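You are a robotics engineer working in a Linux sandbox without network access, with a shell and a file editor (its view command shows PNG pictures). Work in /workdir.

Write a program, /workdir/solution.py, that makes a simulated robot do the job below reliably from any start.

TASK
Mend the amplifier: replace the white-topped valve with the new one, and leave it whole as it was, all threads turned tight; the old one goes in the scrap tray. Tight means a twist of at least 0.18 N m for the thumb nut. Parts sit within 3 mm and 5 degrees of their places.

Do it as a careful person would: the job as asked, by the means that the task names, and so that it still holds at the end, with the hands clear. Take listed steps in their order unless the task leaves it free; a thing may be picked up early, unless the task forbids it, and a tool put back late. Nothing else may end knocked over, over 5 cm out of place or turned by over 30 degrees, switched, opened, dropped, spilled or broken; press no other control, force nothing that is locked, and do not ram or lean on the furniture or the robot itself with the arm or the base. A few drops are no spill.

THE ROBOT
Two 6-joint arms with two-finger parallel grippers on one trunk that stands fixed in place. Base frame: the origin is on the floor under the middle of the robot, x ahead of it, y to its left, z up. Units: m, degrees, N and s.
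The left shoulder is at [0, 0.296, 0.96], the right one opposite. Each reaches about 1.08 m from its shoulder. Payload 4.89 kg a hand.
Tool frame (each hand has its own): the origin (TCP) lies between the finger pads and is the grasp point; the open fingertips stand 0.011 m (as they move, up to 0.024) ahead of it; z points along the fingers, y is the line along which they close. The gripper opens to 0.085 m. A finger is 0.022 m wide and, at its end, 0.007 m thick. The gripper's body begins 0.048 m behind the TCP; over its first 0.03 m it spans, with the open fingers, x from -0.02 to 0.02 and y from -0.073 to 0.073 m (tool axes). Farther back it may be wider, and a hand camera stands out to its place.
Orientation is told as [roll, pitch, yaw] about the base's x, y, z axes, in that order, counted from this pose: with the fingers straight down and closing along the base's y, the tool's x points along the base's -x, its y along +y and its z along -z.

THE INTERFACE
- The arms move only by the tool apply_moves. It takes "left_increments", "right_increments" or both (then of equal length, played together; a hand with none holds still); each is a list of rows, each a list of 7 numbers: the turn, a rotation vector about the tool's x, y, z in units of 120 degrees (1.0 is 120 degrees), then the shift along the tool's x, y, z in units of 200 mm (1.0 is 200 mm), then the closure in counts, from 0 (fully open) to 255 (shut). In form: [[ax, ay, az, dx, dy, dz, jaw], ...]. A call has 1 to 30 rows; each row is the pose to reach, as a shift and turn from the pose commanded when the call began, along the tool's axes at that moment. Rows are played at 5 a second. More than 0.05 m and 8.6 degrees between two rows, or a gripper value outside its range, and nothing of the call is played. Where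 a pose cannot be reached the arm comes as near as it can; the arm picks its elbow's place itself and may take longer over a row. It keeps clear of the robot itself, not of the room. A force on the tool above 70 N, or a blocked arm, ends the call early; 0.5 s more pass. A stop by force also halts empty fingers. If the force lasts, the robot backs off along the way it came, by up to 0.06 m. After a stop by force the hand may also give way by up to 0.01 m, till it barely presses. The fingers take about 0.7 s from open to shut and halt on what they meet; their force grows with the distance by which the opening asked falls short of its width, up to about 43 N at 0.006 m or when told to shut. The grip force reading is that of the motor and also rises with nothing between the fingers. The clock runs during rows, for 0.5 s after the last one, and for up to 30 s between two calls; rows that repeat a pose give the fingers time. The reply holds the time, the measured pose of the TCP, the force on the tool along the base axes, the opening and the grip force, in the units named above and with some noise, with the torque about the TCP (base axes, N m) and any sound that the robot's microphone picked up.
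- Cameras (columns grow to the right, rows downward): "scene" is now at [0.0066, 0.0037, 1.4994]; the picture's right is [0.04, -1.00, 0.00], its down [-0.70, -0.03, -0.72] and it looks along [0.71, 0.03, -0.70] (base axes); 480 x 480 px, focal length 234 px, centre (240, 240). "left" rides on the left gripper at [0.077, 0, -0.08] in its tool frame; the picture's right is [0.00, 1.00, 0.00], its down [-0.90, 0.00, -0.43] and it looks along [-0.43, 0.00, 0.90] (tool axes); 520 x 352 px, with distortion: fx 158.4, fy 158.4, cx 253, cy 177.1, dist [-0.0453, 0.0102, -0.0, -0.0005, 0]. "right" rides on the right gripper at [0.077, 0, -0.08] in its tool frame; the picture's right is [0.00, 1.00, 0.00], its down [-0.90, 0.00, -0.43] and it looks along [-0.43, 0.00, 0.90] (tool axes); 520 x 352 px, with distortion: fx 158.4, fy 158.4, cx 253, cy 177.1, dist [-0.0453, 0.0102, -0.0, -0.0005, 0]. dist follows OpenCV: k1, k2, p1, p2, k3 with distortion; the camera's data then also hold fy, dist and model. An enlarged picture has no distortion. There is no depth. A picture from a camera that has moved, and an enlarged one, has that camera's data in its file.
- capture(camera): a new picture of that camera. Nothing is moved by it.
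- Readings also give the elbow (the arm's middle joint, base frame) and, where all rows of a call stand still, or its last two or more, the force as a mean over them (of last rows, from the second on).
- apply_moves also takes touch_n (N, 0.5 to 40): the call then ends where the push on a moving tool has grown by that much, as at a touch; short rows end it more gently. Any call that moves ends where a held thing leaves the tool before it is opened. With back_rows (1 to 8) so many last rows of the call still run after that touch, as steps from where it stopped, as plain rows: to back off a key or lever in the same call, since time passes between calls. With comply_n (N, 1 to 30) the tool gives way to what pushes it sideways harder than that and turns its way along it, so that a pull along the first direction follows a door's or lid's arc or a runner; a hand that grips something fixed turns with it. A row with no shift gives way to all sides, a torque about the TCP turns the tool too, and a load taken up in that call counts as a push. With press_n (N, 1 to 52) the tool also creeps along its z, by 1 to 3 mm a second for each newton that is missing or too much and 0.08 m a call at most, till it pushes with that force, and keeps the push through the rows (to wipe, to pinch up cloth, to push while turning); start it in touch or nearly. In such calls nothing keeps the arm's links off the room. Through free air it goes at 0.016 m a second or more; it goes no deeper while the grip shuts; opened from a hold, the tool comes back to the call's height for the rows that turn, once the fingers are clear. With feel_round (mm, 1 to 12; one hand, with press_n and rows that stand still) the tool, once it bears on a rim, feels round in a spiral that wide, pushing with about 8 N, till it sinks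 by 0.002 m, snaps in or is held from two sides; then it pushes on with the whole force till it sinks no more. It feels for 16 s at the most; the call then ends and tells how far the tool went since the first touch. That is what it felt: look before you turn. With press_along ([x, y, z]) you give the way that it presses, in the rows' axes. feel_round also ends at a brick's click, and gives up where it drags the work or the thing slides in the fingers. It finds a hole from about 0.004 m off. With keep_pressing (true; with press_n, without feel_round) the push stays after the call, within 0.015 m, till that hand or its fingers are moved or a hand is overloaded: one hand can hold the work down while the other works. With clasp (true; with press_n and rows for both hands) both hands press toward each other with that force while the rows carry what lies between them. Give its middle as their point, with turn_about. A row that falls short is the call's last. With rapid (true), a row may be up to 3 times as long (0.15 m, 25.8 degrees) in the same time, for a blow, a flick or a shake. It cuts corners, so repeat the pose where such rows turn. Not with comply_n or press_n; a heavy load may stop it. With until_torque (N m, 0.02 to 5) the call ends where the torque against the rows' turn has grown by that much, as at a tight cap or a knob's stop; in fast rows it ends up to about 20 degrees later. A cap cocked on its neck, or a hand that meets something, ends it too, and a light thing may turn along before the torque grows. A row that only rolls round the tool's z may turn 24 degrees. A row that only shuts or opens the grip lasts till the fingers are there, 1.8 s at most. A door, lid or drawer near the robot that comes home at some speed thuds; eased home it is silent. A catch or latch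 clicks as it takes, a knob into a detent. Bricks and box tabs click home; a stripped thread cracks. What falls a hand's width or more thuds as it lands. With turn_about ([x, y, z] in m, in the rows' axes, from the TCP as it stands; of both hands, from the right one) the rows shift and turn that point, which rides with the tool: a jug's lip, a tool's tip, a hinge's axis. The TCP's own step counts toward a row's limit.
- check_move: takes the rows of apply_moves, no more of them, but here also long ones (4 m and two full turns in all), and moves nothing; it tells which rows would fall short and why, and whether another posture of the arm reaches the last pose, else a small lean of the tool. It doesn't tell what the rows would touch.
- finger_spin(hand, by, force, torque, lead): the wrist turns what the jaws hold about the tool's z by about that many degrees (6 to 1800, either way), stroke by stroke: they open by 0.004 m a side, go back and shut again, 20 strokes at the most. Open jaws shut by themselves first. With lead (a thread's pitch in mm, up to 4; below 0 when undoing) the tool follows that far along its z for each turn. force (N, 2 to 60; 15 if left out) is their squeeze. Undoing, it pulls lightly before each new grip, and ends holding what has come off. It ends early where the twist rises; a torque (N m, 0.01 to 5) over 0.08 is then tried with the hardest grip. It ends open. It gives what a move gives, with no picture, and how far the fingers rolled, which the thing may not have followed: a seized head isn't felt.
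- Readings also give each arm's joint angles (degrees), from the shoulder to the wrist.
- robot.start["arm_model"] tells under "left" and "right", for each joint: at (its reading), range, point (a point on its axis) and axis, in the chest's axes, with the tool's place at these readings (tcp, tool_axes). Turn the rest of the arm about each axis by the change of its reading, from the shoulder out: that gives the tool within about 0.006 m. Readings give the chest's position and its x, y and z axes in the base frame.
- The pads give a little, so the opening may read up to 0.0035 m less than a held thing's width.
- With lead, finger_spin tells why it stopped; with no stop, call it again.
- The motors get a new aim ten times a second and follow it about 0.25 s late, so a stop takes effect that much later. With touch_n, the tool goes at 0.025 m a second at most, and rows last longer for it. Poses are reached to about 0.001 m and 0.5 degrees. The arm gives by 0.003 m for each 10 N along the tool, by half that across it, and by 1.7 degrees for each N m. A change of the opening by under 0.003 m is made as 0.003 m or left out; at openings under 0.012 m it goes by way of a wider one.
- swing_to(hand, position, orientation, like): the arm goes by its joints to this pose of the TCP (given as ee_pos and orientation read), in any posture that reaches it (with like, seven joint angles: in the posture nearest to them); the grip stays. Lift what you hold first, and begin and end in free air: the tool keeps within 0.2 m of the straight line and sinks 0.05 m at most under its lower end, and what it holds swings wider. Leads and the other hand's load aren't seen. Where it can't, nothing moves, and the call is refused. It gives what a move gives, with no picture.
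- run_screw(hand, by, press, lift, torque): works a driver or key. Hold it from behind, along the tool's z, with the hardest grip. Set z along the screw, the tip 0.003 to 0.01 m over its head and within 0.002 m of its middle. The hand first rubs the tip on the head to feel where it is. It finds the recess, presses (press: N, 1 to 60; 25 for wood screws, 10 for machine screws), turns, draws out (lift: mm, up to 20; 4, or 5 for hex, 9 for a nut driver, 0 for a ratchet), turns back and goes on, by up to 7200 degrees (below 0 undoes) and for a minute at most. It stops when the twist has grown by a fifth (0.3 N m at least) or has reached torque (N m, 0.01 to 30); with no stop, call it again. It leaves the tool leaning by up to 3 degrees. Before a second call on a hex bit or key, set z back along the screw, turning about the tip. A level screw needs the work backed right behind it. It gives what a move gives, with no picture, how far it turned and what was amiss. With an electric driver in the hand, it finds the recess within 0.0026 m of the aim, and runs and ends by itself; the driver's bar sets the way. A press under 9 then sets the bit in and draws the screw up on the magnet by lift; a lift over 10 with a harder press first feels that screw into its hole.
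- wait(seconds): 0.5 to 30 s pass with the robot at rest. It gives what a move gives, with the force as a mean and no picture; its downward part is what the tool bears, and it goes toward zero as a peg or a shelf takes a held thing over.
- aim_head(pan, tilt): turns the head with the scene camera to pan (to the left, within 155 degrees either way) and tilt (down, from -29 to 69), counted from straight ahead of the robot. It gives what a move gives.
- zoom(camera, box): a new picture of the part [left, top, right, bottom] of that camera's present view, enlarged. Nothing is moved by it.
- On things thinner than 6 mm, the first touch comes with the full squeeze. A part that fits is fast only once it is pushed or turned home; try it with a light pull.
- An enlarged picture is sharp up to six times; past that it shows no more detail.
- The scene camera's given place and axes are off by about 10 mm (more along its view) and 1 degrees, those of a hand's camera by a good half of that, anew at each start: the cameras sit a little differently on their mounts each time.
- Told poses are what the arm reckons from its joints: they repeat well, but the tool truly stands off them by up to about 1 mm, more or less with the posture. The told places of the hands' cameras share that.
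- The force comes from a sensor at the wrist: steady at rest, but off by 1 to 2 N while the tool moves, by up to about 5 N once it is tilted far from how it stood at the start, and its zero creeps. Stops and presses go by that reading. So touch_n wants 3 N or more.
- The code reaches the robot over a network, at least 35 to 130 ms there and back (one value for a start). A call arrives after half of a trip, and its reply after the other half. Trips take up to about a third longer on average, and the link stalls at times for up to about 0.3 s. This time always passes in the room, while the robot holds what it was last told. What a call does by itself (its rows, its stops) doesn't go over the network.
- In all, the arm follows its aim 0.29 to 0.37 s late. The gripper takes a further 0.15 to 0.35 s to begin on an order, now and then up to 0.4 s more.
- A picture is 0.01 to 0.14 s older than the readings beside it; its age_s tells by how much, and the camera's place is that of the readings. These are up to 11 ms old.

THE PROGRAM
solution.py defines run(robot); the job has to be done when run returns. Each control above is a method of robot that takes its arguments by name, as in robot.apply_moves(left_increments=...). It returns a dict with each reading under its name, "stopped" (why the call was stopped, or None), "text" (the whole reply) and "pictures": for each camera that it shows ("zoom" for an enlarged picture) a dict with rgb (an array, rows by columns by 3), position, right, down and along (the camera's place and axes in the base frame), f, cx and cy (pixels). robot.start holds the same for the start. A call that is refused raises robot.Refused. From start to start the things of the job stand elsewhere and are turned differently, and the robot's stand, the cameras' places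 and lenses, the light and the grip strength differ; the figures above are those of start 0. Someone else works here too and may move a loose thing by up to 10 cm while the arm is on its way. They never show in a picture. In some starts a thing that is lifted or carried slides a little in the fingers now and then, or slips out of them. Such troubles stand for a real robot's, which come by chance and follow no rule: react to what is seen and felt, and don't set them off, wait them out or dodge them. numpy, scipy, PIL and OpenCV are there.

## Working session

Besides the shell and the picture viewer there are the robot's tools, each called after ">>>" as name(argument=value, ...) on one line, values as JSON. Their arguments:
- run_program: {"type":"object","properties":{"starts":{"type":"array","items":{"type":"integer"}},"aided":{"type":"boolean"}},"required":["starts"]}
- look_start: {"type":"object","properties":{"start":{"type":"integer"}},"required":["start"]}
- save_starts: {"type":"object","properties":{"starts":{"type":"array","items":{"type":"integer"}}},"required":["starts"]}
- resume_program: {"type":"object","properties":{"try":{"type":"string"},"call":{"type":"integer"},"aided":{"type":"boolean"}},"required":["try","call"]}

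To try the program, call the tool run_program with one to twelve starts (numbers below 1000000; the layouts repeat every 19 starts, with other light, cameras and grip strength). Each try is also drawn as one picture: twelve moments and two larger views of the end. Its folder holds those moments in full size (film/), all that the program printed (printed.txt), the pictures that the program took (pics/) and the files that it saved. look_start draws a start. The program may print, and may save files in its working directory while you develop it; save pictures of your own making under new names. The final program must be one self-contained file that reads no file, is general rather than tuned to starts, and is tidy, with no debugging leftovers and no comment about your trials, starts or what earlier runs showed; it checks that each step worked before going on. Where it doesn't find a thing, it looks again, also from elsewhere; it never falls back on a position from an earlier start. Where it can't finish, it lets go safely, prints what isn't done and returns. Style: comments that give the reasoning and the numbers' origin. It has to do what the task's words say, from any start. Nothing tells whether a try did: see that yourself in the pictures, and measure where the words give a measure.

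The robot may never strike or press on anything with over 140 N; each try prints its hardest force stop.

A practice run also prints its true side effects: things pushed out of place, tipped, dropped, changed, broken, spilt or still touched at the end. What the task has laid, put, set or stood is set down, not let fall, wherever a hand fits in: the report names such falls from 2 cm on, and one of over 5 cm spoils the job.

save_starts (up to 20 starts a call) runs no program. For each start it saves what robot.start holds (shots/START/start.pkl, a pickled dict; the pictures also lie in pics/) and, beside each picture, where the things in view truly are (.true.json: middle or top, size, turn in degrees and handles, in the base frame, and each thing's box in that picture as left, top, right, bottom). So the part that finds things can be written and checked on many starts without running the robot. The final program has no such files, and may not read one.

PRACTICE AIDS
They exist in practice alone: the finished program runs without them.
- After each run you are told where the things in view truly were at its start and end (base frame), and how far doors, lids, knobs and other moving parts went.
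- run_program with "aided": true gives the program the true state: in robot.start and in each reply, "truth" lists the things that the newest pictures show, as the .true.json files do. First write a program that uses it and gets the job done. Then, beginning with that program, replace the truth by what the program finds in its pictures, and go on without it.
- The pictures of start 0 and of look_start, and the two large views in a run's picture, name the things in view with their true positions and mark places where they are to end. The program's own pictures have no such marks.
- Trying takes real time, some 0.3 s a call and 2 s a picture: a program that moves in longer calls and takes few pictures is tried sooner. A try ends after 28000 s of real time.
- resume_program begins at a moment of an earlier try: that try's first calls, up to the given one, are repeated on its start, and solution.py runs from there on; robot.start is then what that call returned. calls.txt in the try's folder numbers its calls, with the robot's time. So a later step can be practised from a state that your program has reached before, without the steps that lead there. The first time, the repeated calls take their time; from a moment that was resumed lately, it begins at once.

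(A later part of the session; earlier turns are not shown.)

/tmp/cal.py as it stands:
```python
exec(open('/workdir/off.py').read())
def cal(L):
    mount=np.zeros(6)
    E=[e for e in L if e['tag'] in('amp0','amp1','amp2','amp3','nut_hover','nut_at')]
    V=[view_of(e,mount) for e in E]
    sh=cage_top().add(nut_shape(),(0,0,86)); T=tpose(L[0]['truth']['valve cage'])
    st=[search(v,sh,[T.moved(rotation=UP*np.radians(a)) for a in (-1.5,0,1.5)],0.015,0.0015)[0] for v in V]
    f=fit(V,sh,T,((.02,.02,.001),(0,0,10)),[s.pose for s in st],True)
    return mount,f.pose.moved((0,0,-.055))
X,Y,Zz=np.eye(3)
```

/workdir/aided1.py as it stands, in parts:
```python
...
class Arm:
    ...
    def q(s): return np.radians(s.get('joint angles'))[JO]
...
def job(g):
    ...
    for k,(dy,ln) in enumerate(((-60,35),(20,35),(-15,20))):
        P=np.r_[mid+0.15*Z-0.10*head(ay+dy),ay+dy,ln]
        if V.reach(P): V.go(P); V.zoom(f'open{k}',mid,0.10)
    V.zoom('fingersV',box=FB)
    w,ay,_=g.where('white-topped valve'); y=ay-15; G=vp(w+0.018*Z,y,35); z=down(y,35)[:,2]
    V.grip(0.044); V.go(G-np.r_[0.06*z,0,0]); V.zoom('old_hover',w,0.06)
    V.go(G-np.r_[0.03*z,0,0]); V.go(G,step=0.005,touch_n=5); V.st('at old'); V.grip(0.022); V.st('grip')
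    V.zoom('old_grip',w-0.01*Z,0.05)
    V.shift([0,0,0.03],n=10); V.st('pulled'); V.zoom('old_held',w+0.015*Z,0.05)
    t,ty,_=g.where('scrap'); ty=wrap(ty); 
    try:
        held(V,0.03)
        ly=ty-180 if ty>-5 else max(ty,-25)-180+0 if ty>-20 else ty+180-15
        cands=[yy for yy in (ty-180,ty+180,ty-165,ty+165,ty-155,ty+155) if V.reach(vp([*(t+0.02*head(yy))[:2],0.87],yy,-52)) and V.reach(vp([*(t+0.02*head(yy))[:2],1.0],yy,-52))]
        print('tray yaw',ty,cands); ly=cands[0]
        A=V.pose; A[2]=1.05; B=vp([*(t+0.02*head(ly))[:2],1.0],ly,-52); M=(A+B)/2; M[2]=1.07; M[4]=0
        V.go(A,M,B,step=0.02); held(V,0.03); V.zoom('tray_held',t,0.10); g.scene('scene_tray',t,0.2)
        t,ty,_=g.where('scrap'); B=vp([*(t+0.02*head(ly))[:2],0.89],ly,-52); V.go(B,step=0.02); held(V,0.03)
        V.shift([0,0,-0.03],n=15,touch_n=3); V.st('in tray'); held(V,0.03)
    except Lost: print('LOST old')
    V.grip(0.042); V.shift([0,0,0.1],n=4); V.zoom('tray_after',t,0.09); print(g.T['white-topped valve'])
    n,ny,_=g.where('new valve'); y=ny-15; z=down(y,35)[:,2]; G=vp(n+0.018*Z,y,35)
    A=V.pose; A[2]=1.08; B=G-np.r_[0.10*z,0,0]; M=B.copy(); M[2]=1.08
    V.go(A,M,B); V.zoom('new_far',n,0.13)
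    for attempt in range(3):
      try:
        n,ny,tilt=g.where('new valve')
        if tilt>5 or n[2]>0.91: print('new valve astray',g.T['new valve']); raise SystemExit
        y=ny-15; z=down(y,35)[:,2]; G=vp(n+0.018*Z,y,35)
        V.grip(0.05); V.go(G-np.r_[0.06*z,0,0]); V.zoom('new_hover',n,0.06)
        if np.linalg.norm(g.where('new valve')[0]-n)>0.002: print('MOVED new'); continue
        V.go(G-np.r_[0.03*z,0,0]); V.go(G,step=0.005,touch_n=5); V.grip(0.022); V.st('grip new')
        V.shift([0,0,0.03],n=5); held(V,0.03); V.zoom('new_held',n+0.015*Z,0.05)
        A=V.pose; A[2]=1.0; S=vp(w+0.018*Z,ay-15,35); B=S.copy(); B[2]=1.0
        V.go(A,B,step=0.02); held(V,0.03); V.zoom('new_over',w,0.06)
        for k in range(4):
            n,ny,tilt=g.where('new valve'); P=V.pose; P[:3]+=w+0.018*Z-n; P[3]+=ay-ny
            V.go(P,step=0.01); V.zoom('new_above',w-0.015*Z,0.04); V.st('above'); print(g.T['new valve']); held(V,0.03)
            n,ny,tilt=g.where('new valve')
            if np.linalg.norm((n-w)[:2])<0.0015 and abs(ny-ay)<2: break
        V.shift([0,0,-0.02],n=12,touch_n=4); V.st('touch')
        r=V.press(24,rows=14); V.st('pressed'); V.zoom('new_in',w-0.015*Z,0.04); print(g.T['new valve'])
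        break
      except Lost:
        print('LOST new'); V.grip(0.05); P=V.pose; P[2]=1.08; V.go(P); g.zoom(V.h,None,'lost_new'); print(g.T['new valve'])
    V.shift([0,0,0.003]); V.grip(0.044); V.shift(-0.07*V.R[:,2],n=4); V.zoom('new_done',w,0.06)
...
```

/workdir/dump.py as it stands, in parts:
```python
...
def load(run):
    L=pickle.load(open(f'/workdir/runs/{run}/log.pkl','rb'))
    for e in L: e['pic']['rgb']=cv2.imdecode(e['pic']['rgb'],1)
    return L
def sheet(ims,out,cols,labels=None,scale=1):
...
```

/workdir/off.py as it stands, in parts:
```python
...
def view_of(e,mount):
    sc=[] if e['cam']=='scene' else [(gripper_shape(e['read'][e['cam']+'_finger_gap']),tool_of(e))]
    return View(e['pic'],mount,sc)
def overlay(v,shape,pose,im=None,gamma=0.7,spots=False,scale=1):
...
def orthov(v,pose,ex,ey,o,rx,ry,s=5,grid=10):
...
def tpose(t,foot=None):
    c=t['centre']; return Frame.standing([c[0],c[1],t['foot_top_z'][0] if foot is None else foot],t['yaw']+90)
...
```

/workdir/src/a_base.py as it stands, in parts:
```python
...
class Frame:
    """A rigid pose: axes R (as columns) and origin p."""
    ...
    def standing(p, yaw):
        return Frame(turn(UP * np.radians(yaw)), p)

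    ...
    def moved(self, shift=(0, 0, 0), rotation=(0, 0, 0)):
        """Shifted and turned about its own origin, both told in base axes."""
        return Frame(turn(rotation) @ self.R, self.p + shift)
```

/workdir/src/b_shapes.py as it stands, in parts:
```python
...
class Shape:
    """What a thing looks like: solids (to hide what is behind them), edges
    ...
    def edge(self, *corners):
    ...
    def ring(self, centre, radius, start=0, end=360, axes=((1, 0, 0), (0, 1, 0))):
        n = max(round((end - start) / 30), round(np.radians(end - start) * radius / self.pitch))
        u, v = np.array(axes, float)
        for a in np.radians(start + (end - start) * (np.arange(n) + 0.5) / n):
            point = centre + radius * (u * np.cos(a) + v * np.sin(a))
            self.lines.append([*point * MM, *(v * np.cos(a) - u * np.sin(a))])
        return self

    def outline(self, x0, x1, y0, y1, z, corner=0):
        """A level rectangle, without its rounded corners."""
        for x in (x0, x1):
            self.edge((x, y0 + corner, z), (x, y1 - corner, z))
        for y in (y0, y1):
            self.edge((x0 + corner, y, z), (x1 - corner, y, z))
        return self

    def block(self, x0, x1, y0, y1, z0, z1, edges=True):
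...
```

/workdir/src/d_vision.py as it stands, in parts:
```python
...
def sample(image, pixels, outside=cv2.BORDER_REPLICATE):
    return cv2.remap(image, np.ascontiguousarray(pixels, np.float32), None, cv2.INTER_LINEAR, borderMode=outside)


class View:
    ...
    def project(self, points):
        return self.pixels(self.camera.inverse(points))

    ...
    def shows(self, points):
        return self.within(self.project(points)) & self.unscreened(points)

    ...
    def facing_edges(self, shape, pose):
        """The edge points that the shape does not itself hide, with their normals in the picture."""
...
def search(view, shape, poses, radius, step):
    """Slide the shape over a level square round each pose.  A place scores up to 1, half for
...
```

View /workdir/v/a.png

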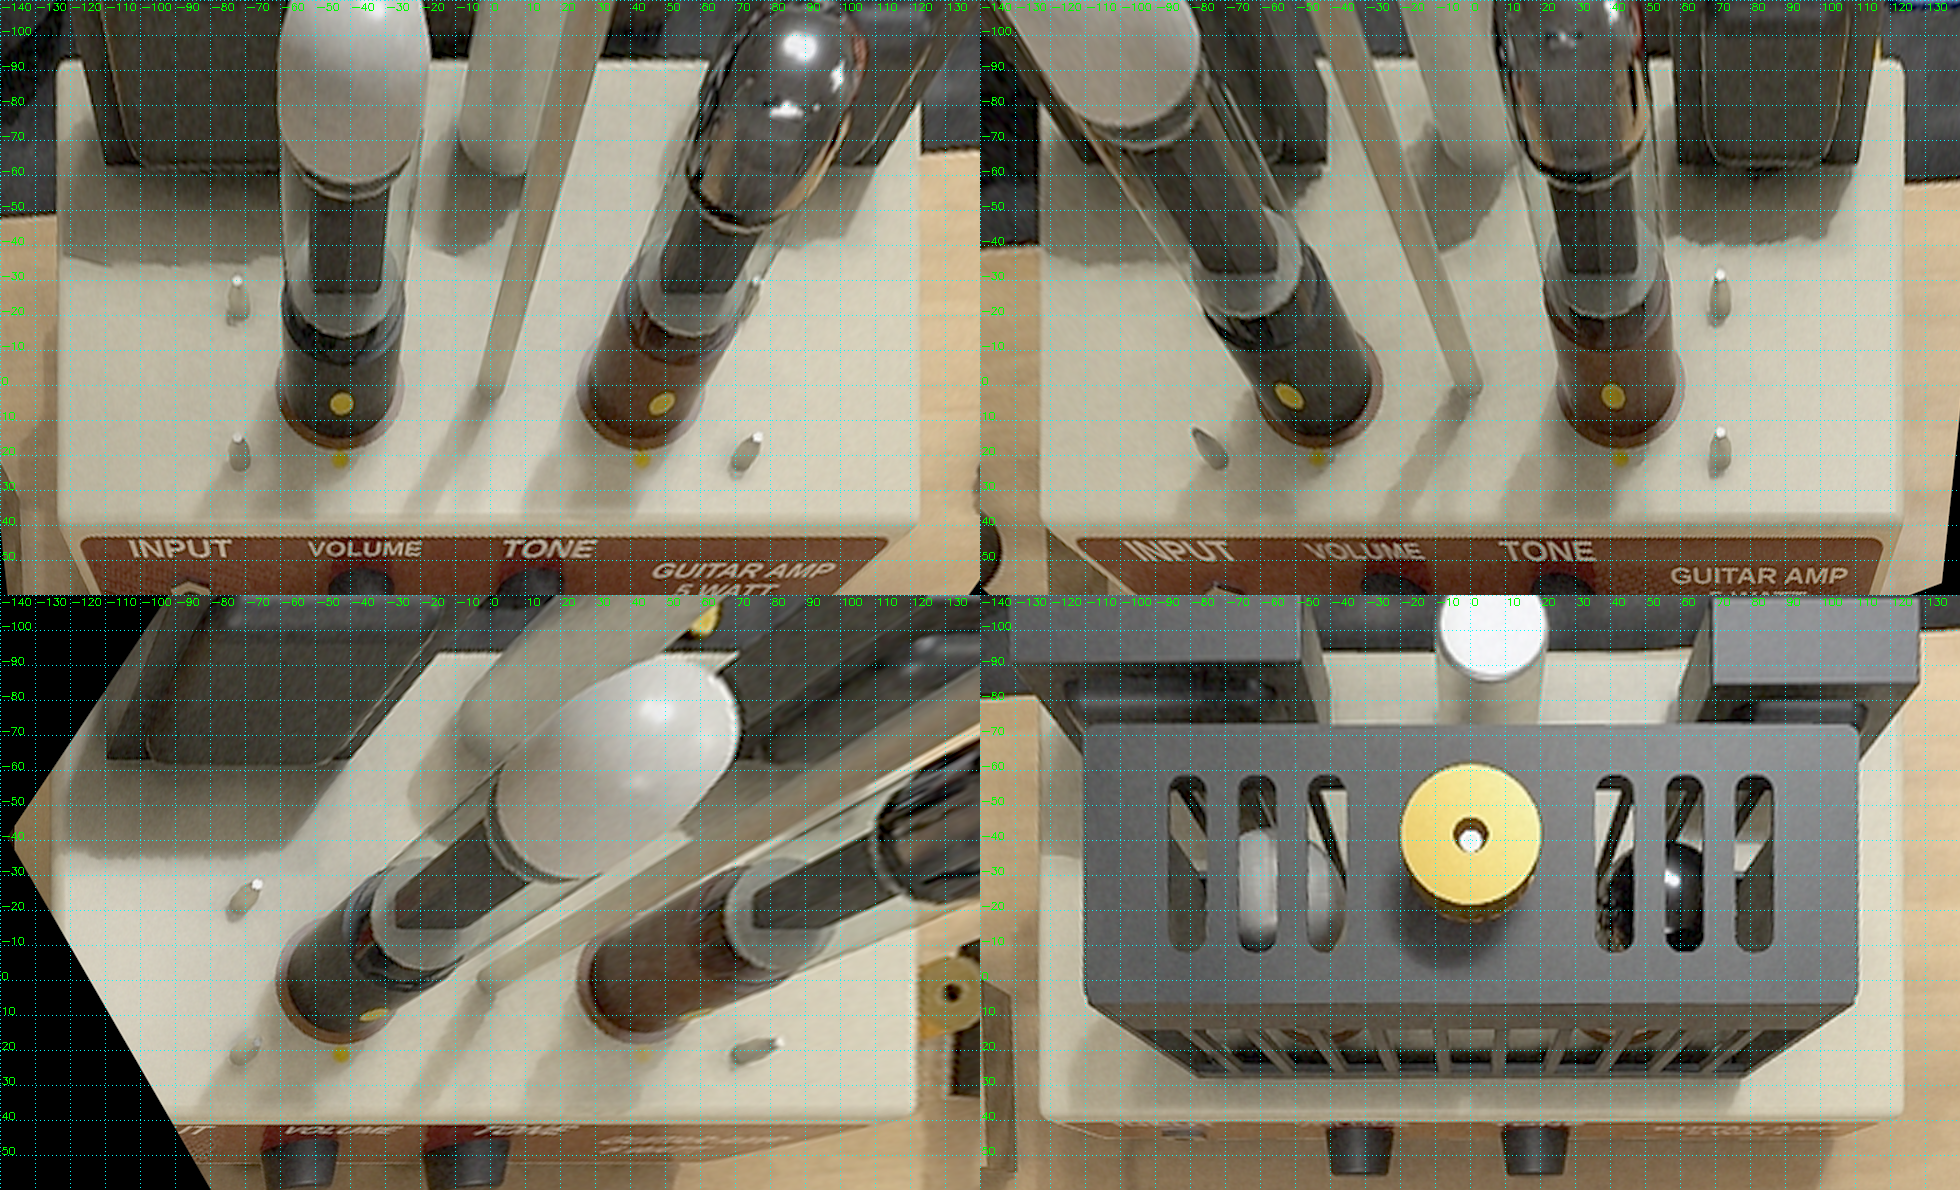

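View /workdir/v/b.png

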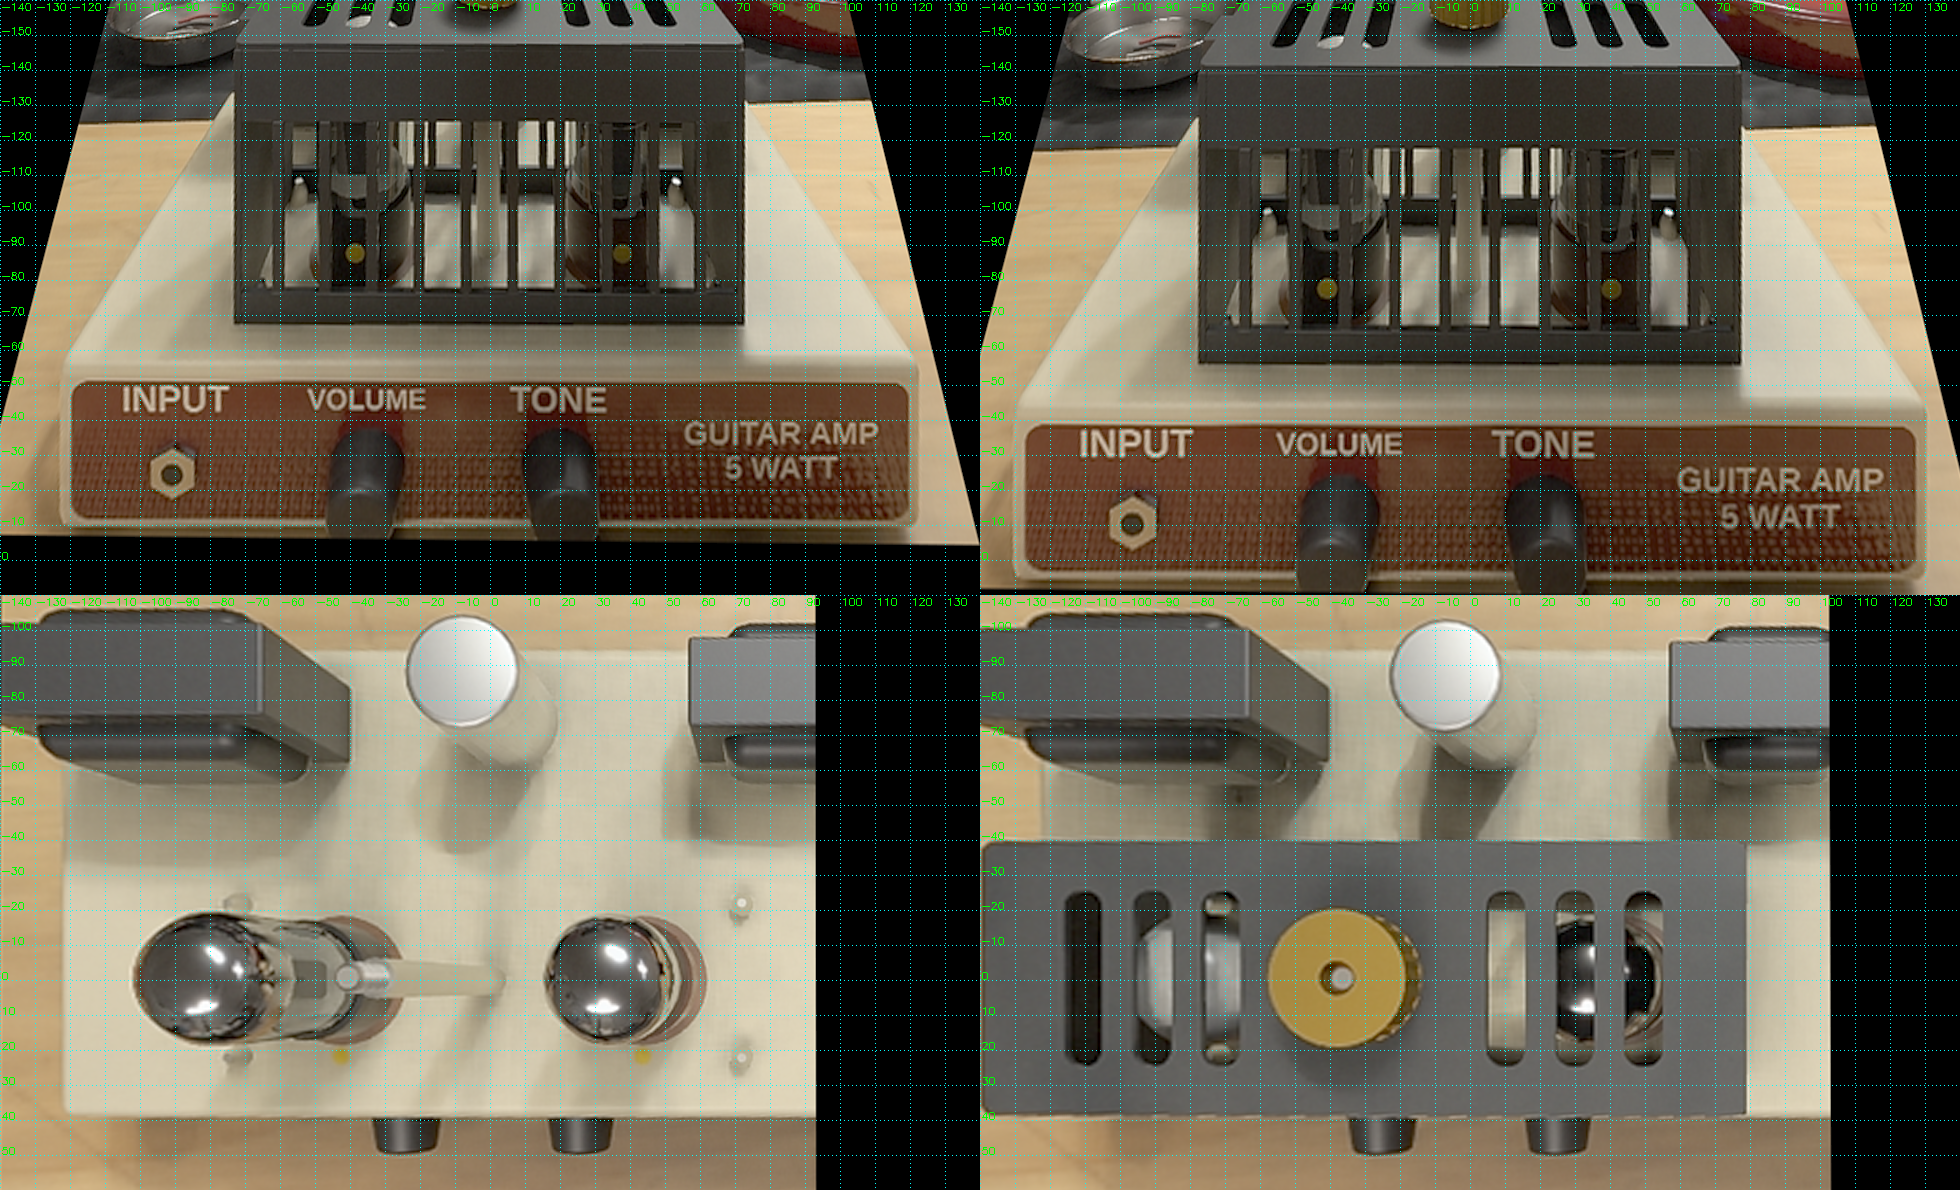

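```bash
cd /workdir; cat >> /tmp/cal.py <<'E'
def escore(VP,make,par):
    sh=make(par); tot=0
    for v,pose in VP:
        P,n=v.facing_edges(sh,pose); k=v.shows(P)
        if k.sum()<3: continue
        u=v.project(P[k]); n=n[k]
        a=sample(v.smooth,(u+n)[None])[0]; b=sample(v.smooth,(u-n)[None])[0]
        tot+=np.sqrt(np.linalg.norm(a-b,axis=1)).mean()
    return tot
def descend(VP,make,par,rng=3,names=None):
    par=dict(par)
    for r in (rng,rng/2,0.8,0.4):
        for k in names or par:
            vals=par[k]+np.linspace(-r,r,11)
            sc=[escore(VP,make,{**par,k:x}) for x in vals]; par[k]=float(vals[int(np.argmax(sc))])
    return {k:round(x,1) for k,x in par.items()}
E
cat > /tmp/s.py <<'E'
exec(open('/tmp/cal.py').read())
VP=[];VO=[]
for run in ('013_start1','013_start4','013_start7'):
    L=load(run); m,A=cal(L); h=L[1]['cam']
    for e in L:
        if e['cam']==h and e['tag'] in('amp0','amp1','amp2','open_top','cage_hover_','open0','open1','open2'): VP.append((view_of(e,m),A))
        if e['cam']==h and e['tag'] in('open0','open1','open2','old_hover','old_grip'): VO.append((view_of(e,m),A))
def scanz(make,zs):
    sc=[escore(VP,make,z) for z in zs]; return zs[int(np.argmax(sc))]
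for p in (dict(x0=63,x1=84,y0=40,y1=110),dict(x0=63,x1=82,y0=-110,y1=-58)):
    mk=lambda q:Shape(4).outline(q['x0'],q['x1'],q['y0'],q['y1'],q['z'],1)
    z=scanz(lambda z:mk({**p,'z':z}),np.arange(85,130.)); print(descend(VP,mk,{**p,'z':z},2))
mk=lambda q:Shape(3).ring((q['x'],q['y'],q['z']),q['r']); p=dict(x=72,y=-5,r=12.5)
z=scanz(lambda z:mk({**p,'z':z}),np.arange(85,130.)); print(descend(VP,mk,{**p,'z':z},2))
mk=lambda q:Shape(4).outline(q['x0'],q['x1'],-q['y'],q['y'],q['z'],6); print(descend(VP,mk,dict(x0=-39,x1=94,y=123,z=54),2))
VB=[a for a in VP[:]]
def mk(q):
    s=Shape(2)
    for y in (-43,43): s.rod(0,y,16,56,80,False).rod(0,y,15,80,140,False).ring((0,y,q['z']),q['r']).ring((q['mx'],y,55),q['mr'])
    return s
print(descend(VO,mk,dict(r=18,z=55.5,mx=-21.5,mr=2.3),1))
mk=lambda q:Shape(1).ring((q['x'],43,q['z']),q['r'],axes=((0,1,0),(0,0,1))); print('dot',descend(VO,mk,dict(x=-16.3,z=68,r=3),3))
mk=lambda q:Shape(2).rod(0,43,q['r'],57,75); print('base',descend(VO,mk,dict(r=16),1))
mk=lambda q:Shape(2).rod(0,0,q['r'],60,130); print('post',descend(VO,mk,dict(r=4),1))
for k,(v,A) in enumerate(VO[1:2]+VO[3:5]):
    pass
sheet([orthov(v,A,-Y,-Zz,(x,43,0),(-25,25),(-155,-40),7,5) for v,A in (VO[2],VO[3]) for x in(-16,0)],'v/a.png',4)
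E
python3 /tmp/s.py
```

```text
{'x0': 62.4, 'x1': 83.9, 'y0': 40.1, 'y1': 110.0, 'z': 104.6}
{'x0': 62.5, 'x1': 83.8, 'y0': -110.4, 'y1': -59.2, 'z': 94.7}
{'x': 73.6, 'y': -5.0, 'r': 12.9, 'z': 99.8}
{'x0': -39.6, 'x1': 94.4, 'y': 123.8, 'z': 53.5}
{'r': 18.5, 'z': 55.2, 'mx': -20.7, 'mr': 2.5}
dot {'x': -16.4, 'z': 67.7, 'r': 2.9}
base {'r': 15.9}
post {'r': 4.0}
```

View /workdir/v/a.png

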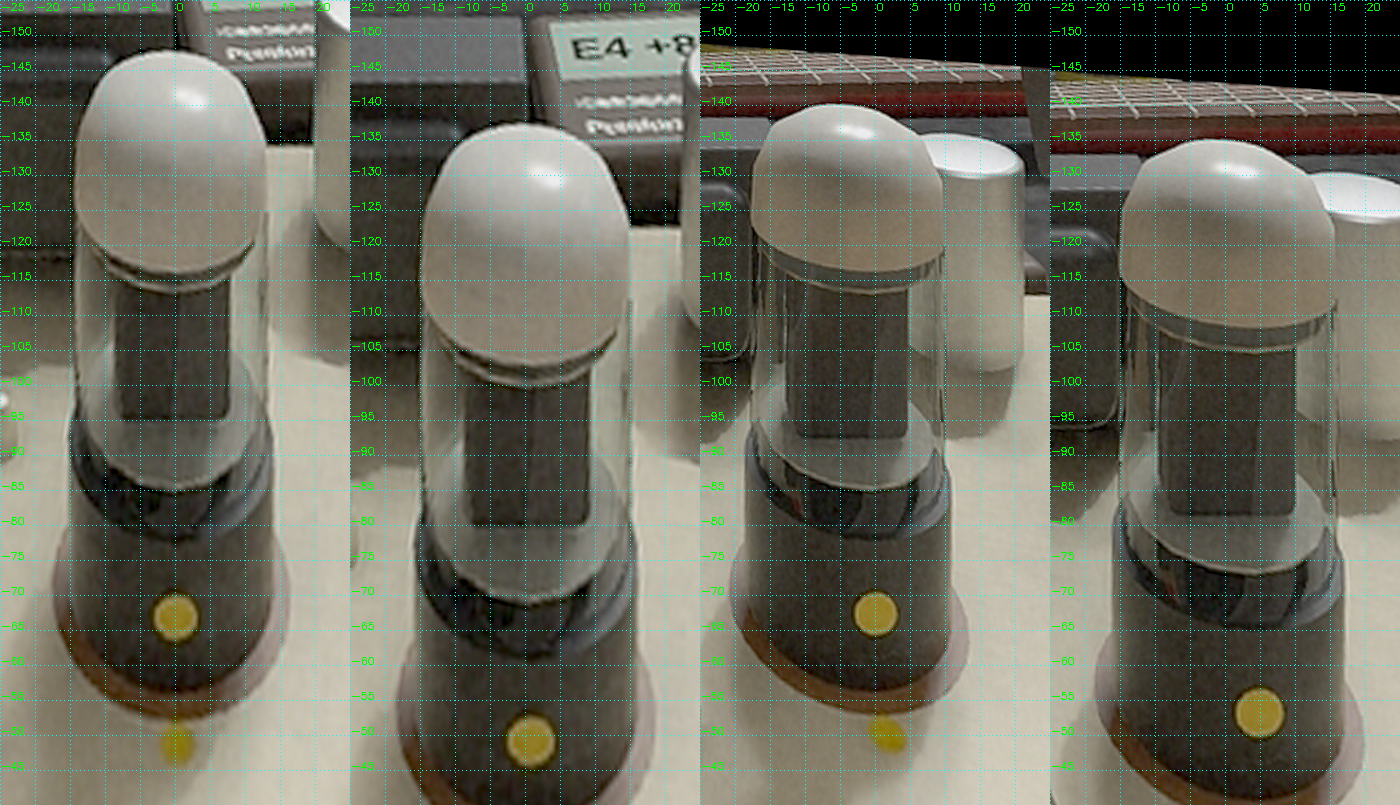

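```bash
cd /workdir; cat > /tmp/s.py <<'E'
exec(open('/tmp/cal.py').read())
def chassis():
    s=Shape(4).block(-40,95,-124,124,8,54.5,False).outline(-39.6,94.4,-123.8,123.8,53.5,6)
    s.block(62.5,84,40,110,55,104.6).block(62.5,84,-110,-59,55,94.7).rod(73.5,-5,13,55,100).ring((73.5,-5,100),13).rod(0,0,4,55,140)
    s.edge((-40.3,-116,51),(-40.3,116,51))
    for y in (-43,43): s.rod(0,y,16,56,78).rod(0,y,15,80,130,False).ring((0,y,55.3),18.5).ring((-21,y,55),2.4).ring((-16.3,y,67.5),3,axes=((0,1,0),(0,0,1)))
    return s
ims=[];VO=[];VH=[];VN=[];VT=[];VS=[]
for run in ('013_start1','013_start4','013_start7'):
    L=load(run); m=np.zeros(6); G={e['tag']:e for e in L}
    T=tpose(L[0]['truth']['valve cage']).moved((0,0,-.055)); sh=chassis()
    V=[view_of(G[t],m) for t in('open0','open1','open2','old_hover') if t in G]
    st=[search(v,sh,[T.moved(rotation=UP*np.radians(a)) for a in (-1.5,0,1.5)],0.015,0.0015)[0] for v in V]
    f=fit(V,sh,T,((.02,.02,.001),(0,0,10)),[s.pose for s in st],True); A=f.pose
    print(run,[round(s.score,2) for s in st],(f.pose.p-T.p)*1000,f.pose.yaw-T.yaw,f.quality,m[:3]*1000,np.degrees(m[3:]))
    if run=='013_start4': print(cal(L)[0]*np.r_[[1000]*3,[57.3]*3])
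    ims+=[overlay(v,sh,A) for v in V[:3]]
    VO+=[(v,A@Frame(np.eye(3),(0,.043,.041))) for v in V+[view_of(G['old_grip'],m)]]
    if 'new_over' in G:
        VS+=[(view_of(G[t],m),A@Frame(np.eye(3),(0,.043,0))) for t in('new_over','old_held')]
        VH+=[(view_of(G[t],m),tpose(G[t]['truth']['new valve'])) for t in ('new_above','new_over','new_held')]
        VN+=[(view_of(G[t],m),tpose(G['new_far']['truth']['new valve'],.85)) for t in ('new_far','new_hover','new_held')]
        t=G['tray_after']['truth']['scrap']; VT+=[(view_of(G['tray_after'],m),Frame.standing([*t['top'][:2],.85],t['yaw']+90))]
sheet(ims,'v/a.png',3)
def body(): return Shape(1.5).rod(0,0,16,15,37,False)
print('bottom',descend(VO,lambda q:body().ring((0,0,q['z']),q['r']),dict(z=15,r=16),1.5,['z']))
print('top',descend(VO,lambda q:body().ring((0,0,q['z']),q['r'],110,250),dict(z=37,r=16),2,['z']))
print('mica',descend(VO,lambda q:body().ring((0,0,q['z']),q['r'],120,240),dict(z=42.5,r=13.3),1.5))
print('mica2',descend(VO,lambda q:body().ring((0,0,q['z']),q['r'],120,240),dict(z=71,r=13.3),1.5))
print('cap',descend(VO,lambda q:body().ring((0,0,q['z']),q['r'],120,240),dict(z=75,r=15),1.5))
print('dot',descend(VO,lambda q:Shape(1).ring((q['x'],0,q['z']),q['r'],axes=((0,1,0),(0,0,1))),dict(x=-16.3,z=26.5,r=3),1))
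ims=[orthov(v,A,-Y,-X,(0,0,55.3),(-30,30),(-30,30),7,5) for v,A in VS]
ims+=[orthov(v,A,-Y,-Zz,(-6,0,0),(-30,30),(-45,15),7,5) for v,A in VH[:2]+VH[3:5]]
ims+=[orthov(v,A,-Y,-X,(0,0,22),(-50,50),(-50,50),4.2,10) for v,A in VN[:3]+VN[5:6]]
ims+=[orthov(v,A,-Y,-X,(0,0,30),(-80,80),(-80,80),2.6,10) for v,A in VT]
ims+=[orthov(v,A,-Y,-Zz,(-30,0,0),(-50,50),(-80,20),4.2,10) for v,A in VN[::3]]
sheet(ims,'v/b.png',4)
E
python3 /tmp/s.py
```

```text
013_start1 [0.48, 0.6, 0.66, 0.48] [-0.3797  0.8806  0.1625] -0.14748189000213108 0.8320698187590672 [ 6.1458 -0.6956  2.4994] [ 0.1763 -0.2583 -0.0828]
013_start4 [0.35, 0.43, 0.47, 0.35] [1.468  0.1167 0.3857] -0.0933173336258406 0.8341088628849028 [-0.6454 -3.5668  3.6411] [ 0.1825 -0.099  -0.1022]
[-0.4367 -2.8132  3.1304  0.2158 -0.1186 -0.0804]
013_start7 [0.48, 0.61, 0.67, 0.44] [-0.5565 -1.0056  0.0495] -0.1870871264094447 0.8193488894004067 [-6.085   5.2551  7.1815] [-0.4034 -0.169  -0.0401]
bottom {'z': 15.1, 'r': 16}
top {'z': 36.4, 'r': 16}
mica {'z': 41.5, 'r': 13.1}
mica2 {'z': 73.2, 'r': 13.6}
cap {'z': 74.6, 'r': 15.1}
dot {'x': -16.5, 'z': 26.5, 'r': 3.0}
```

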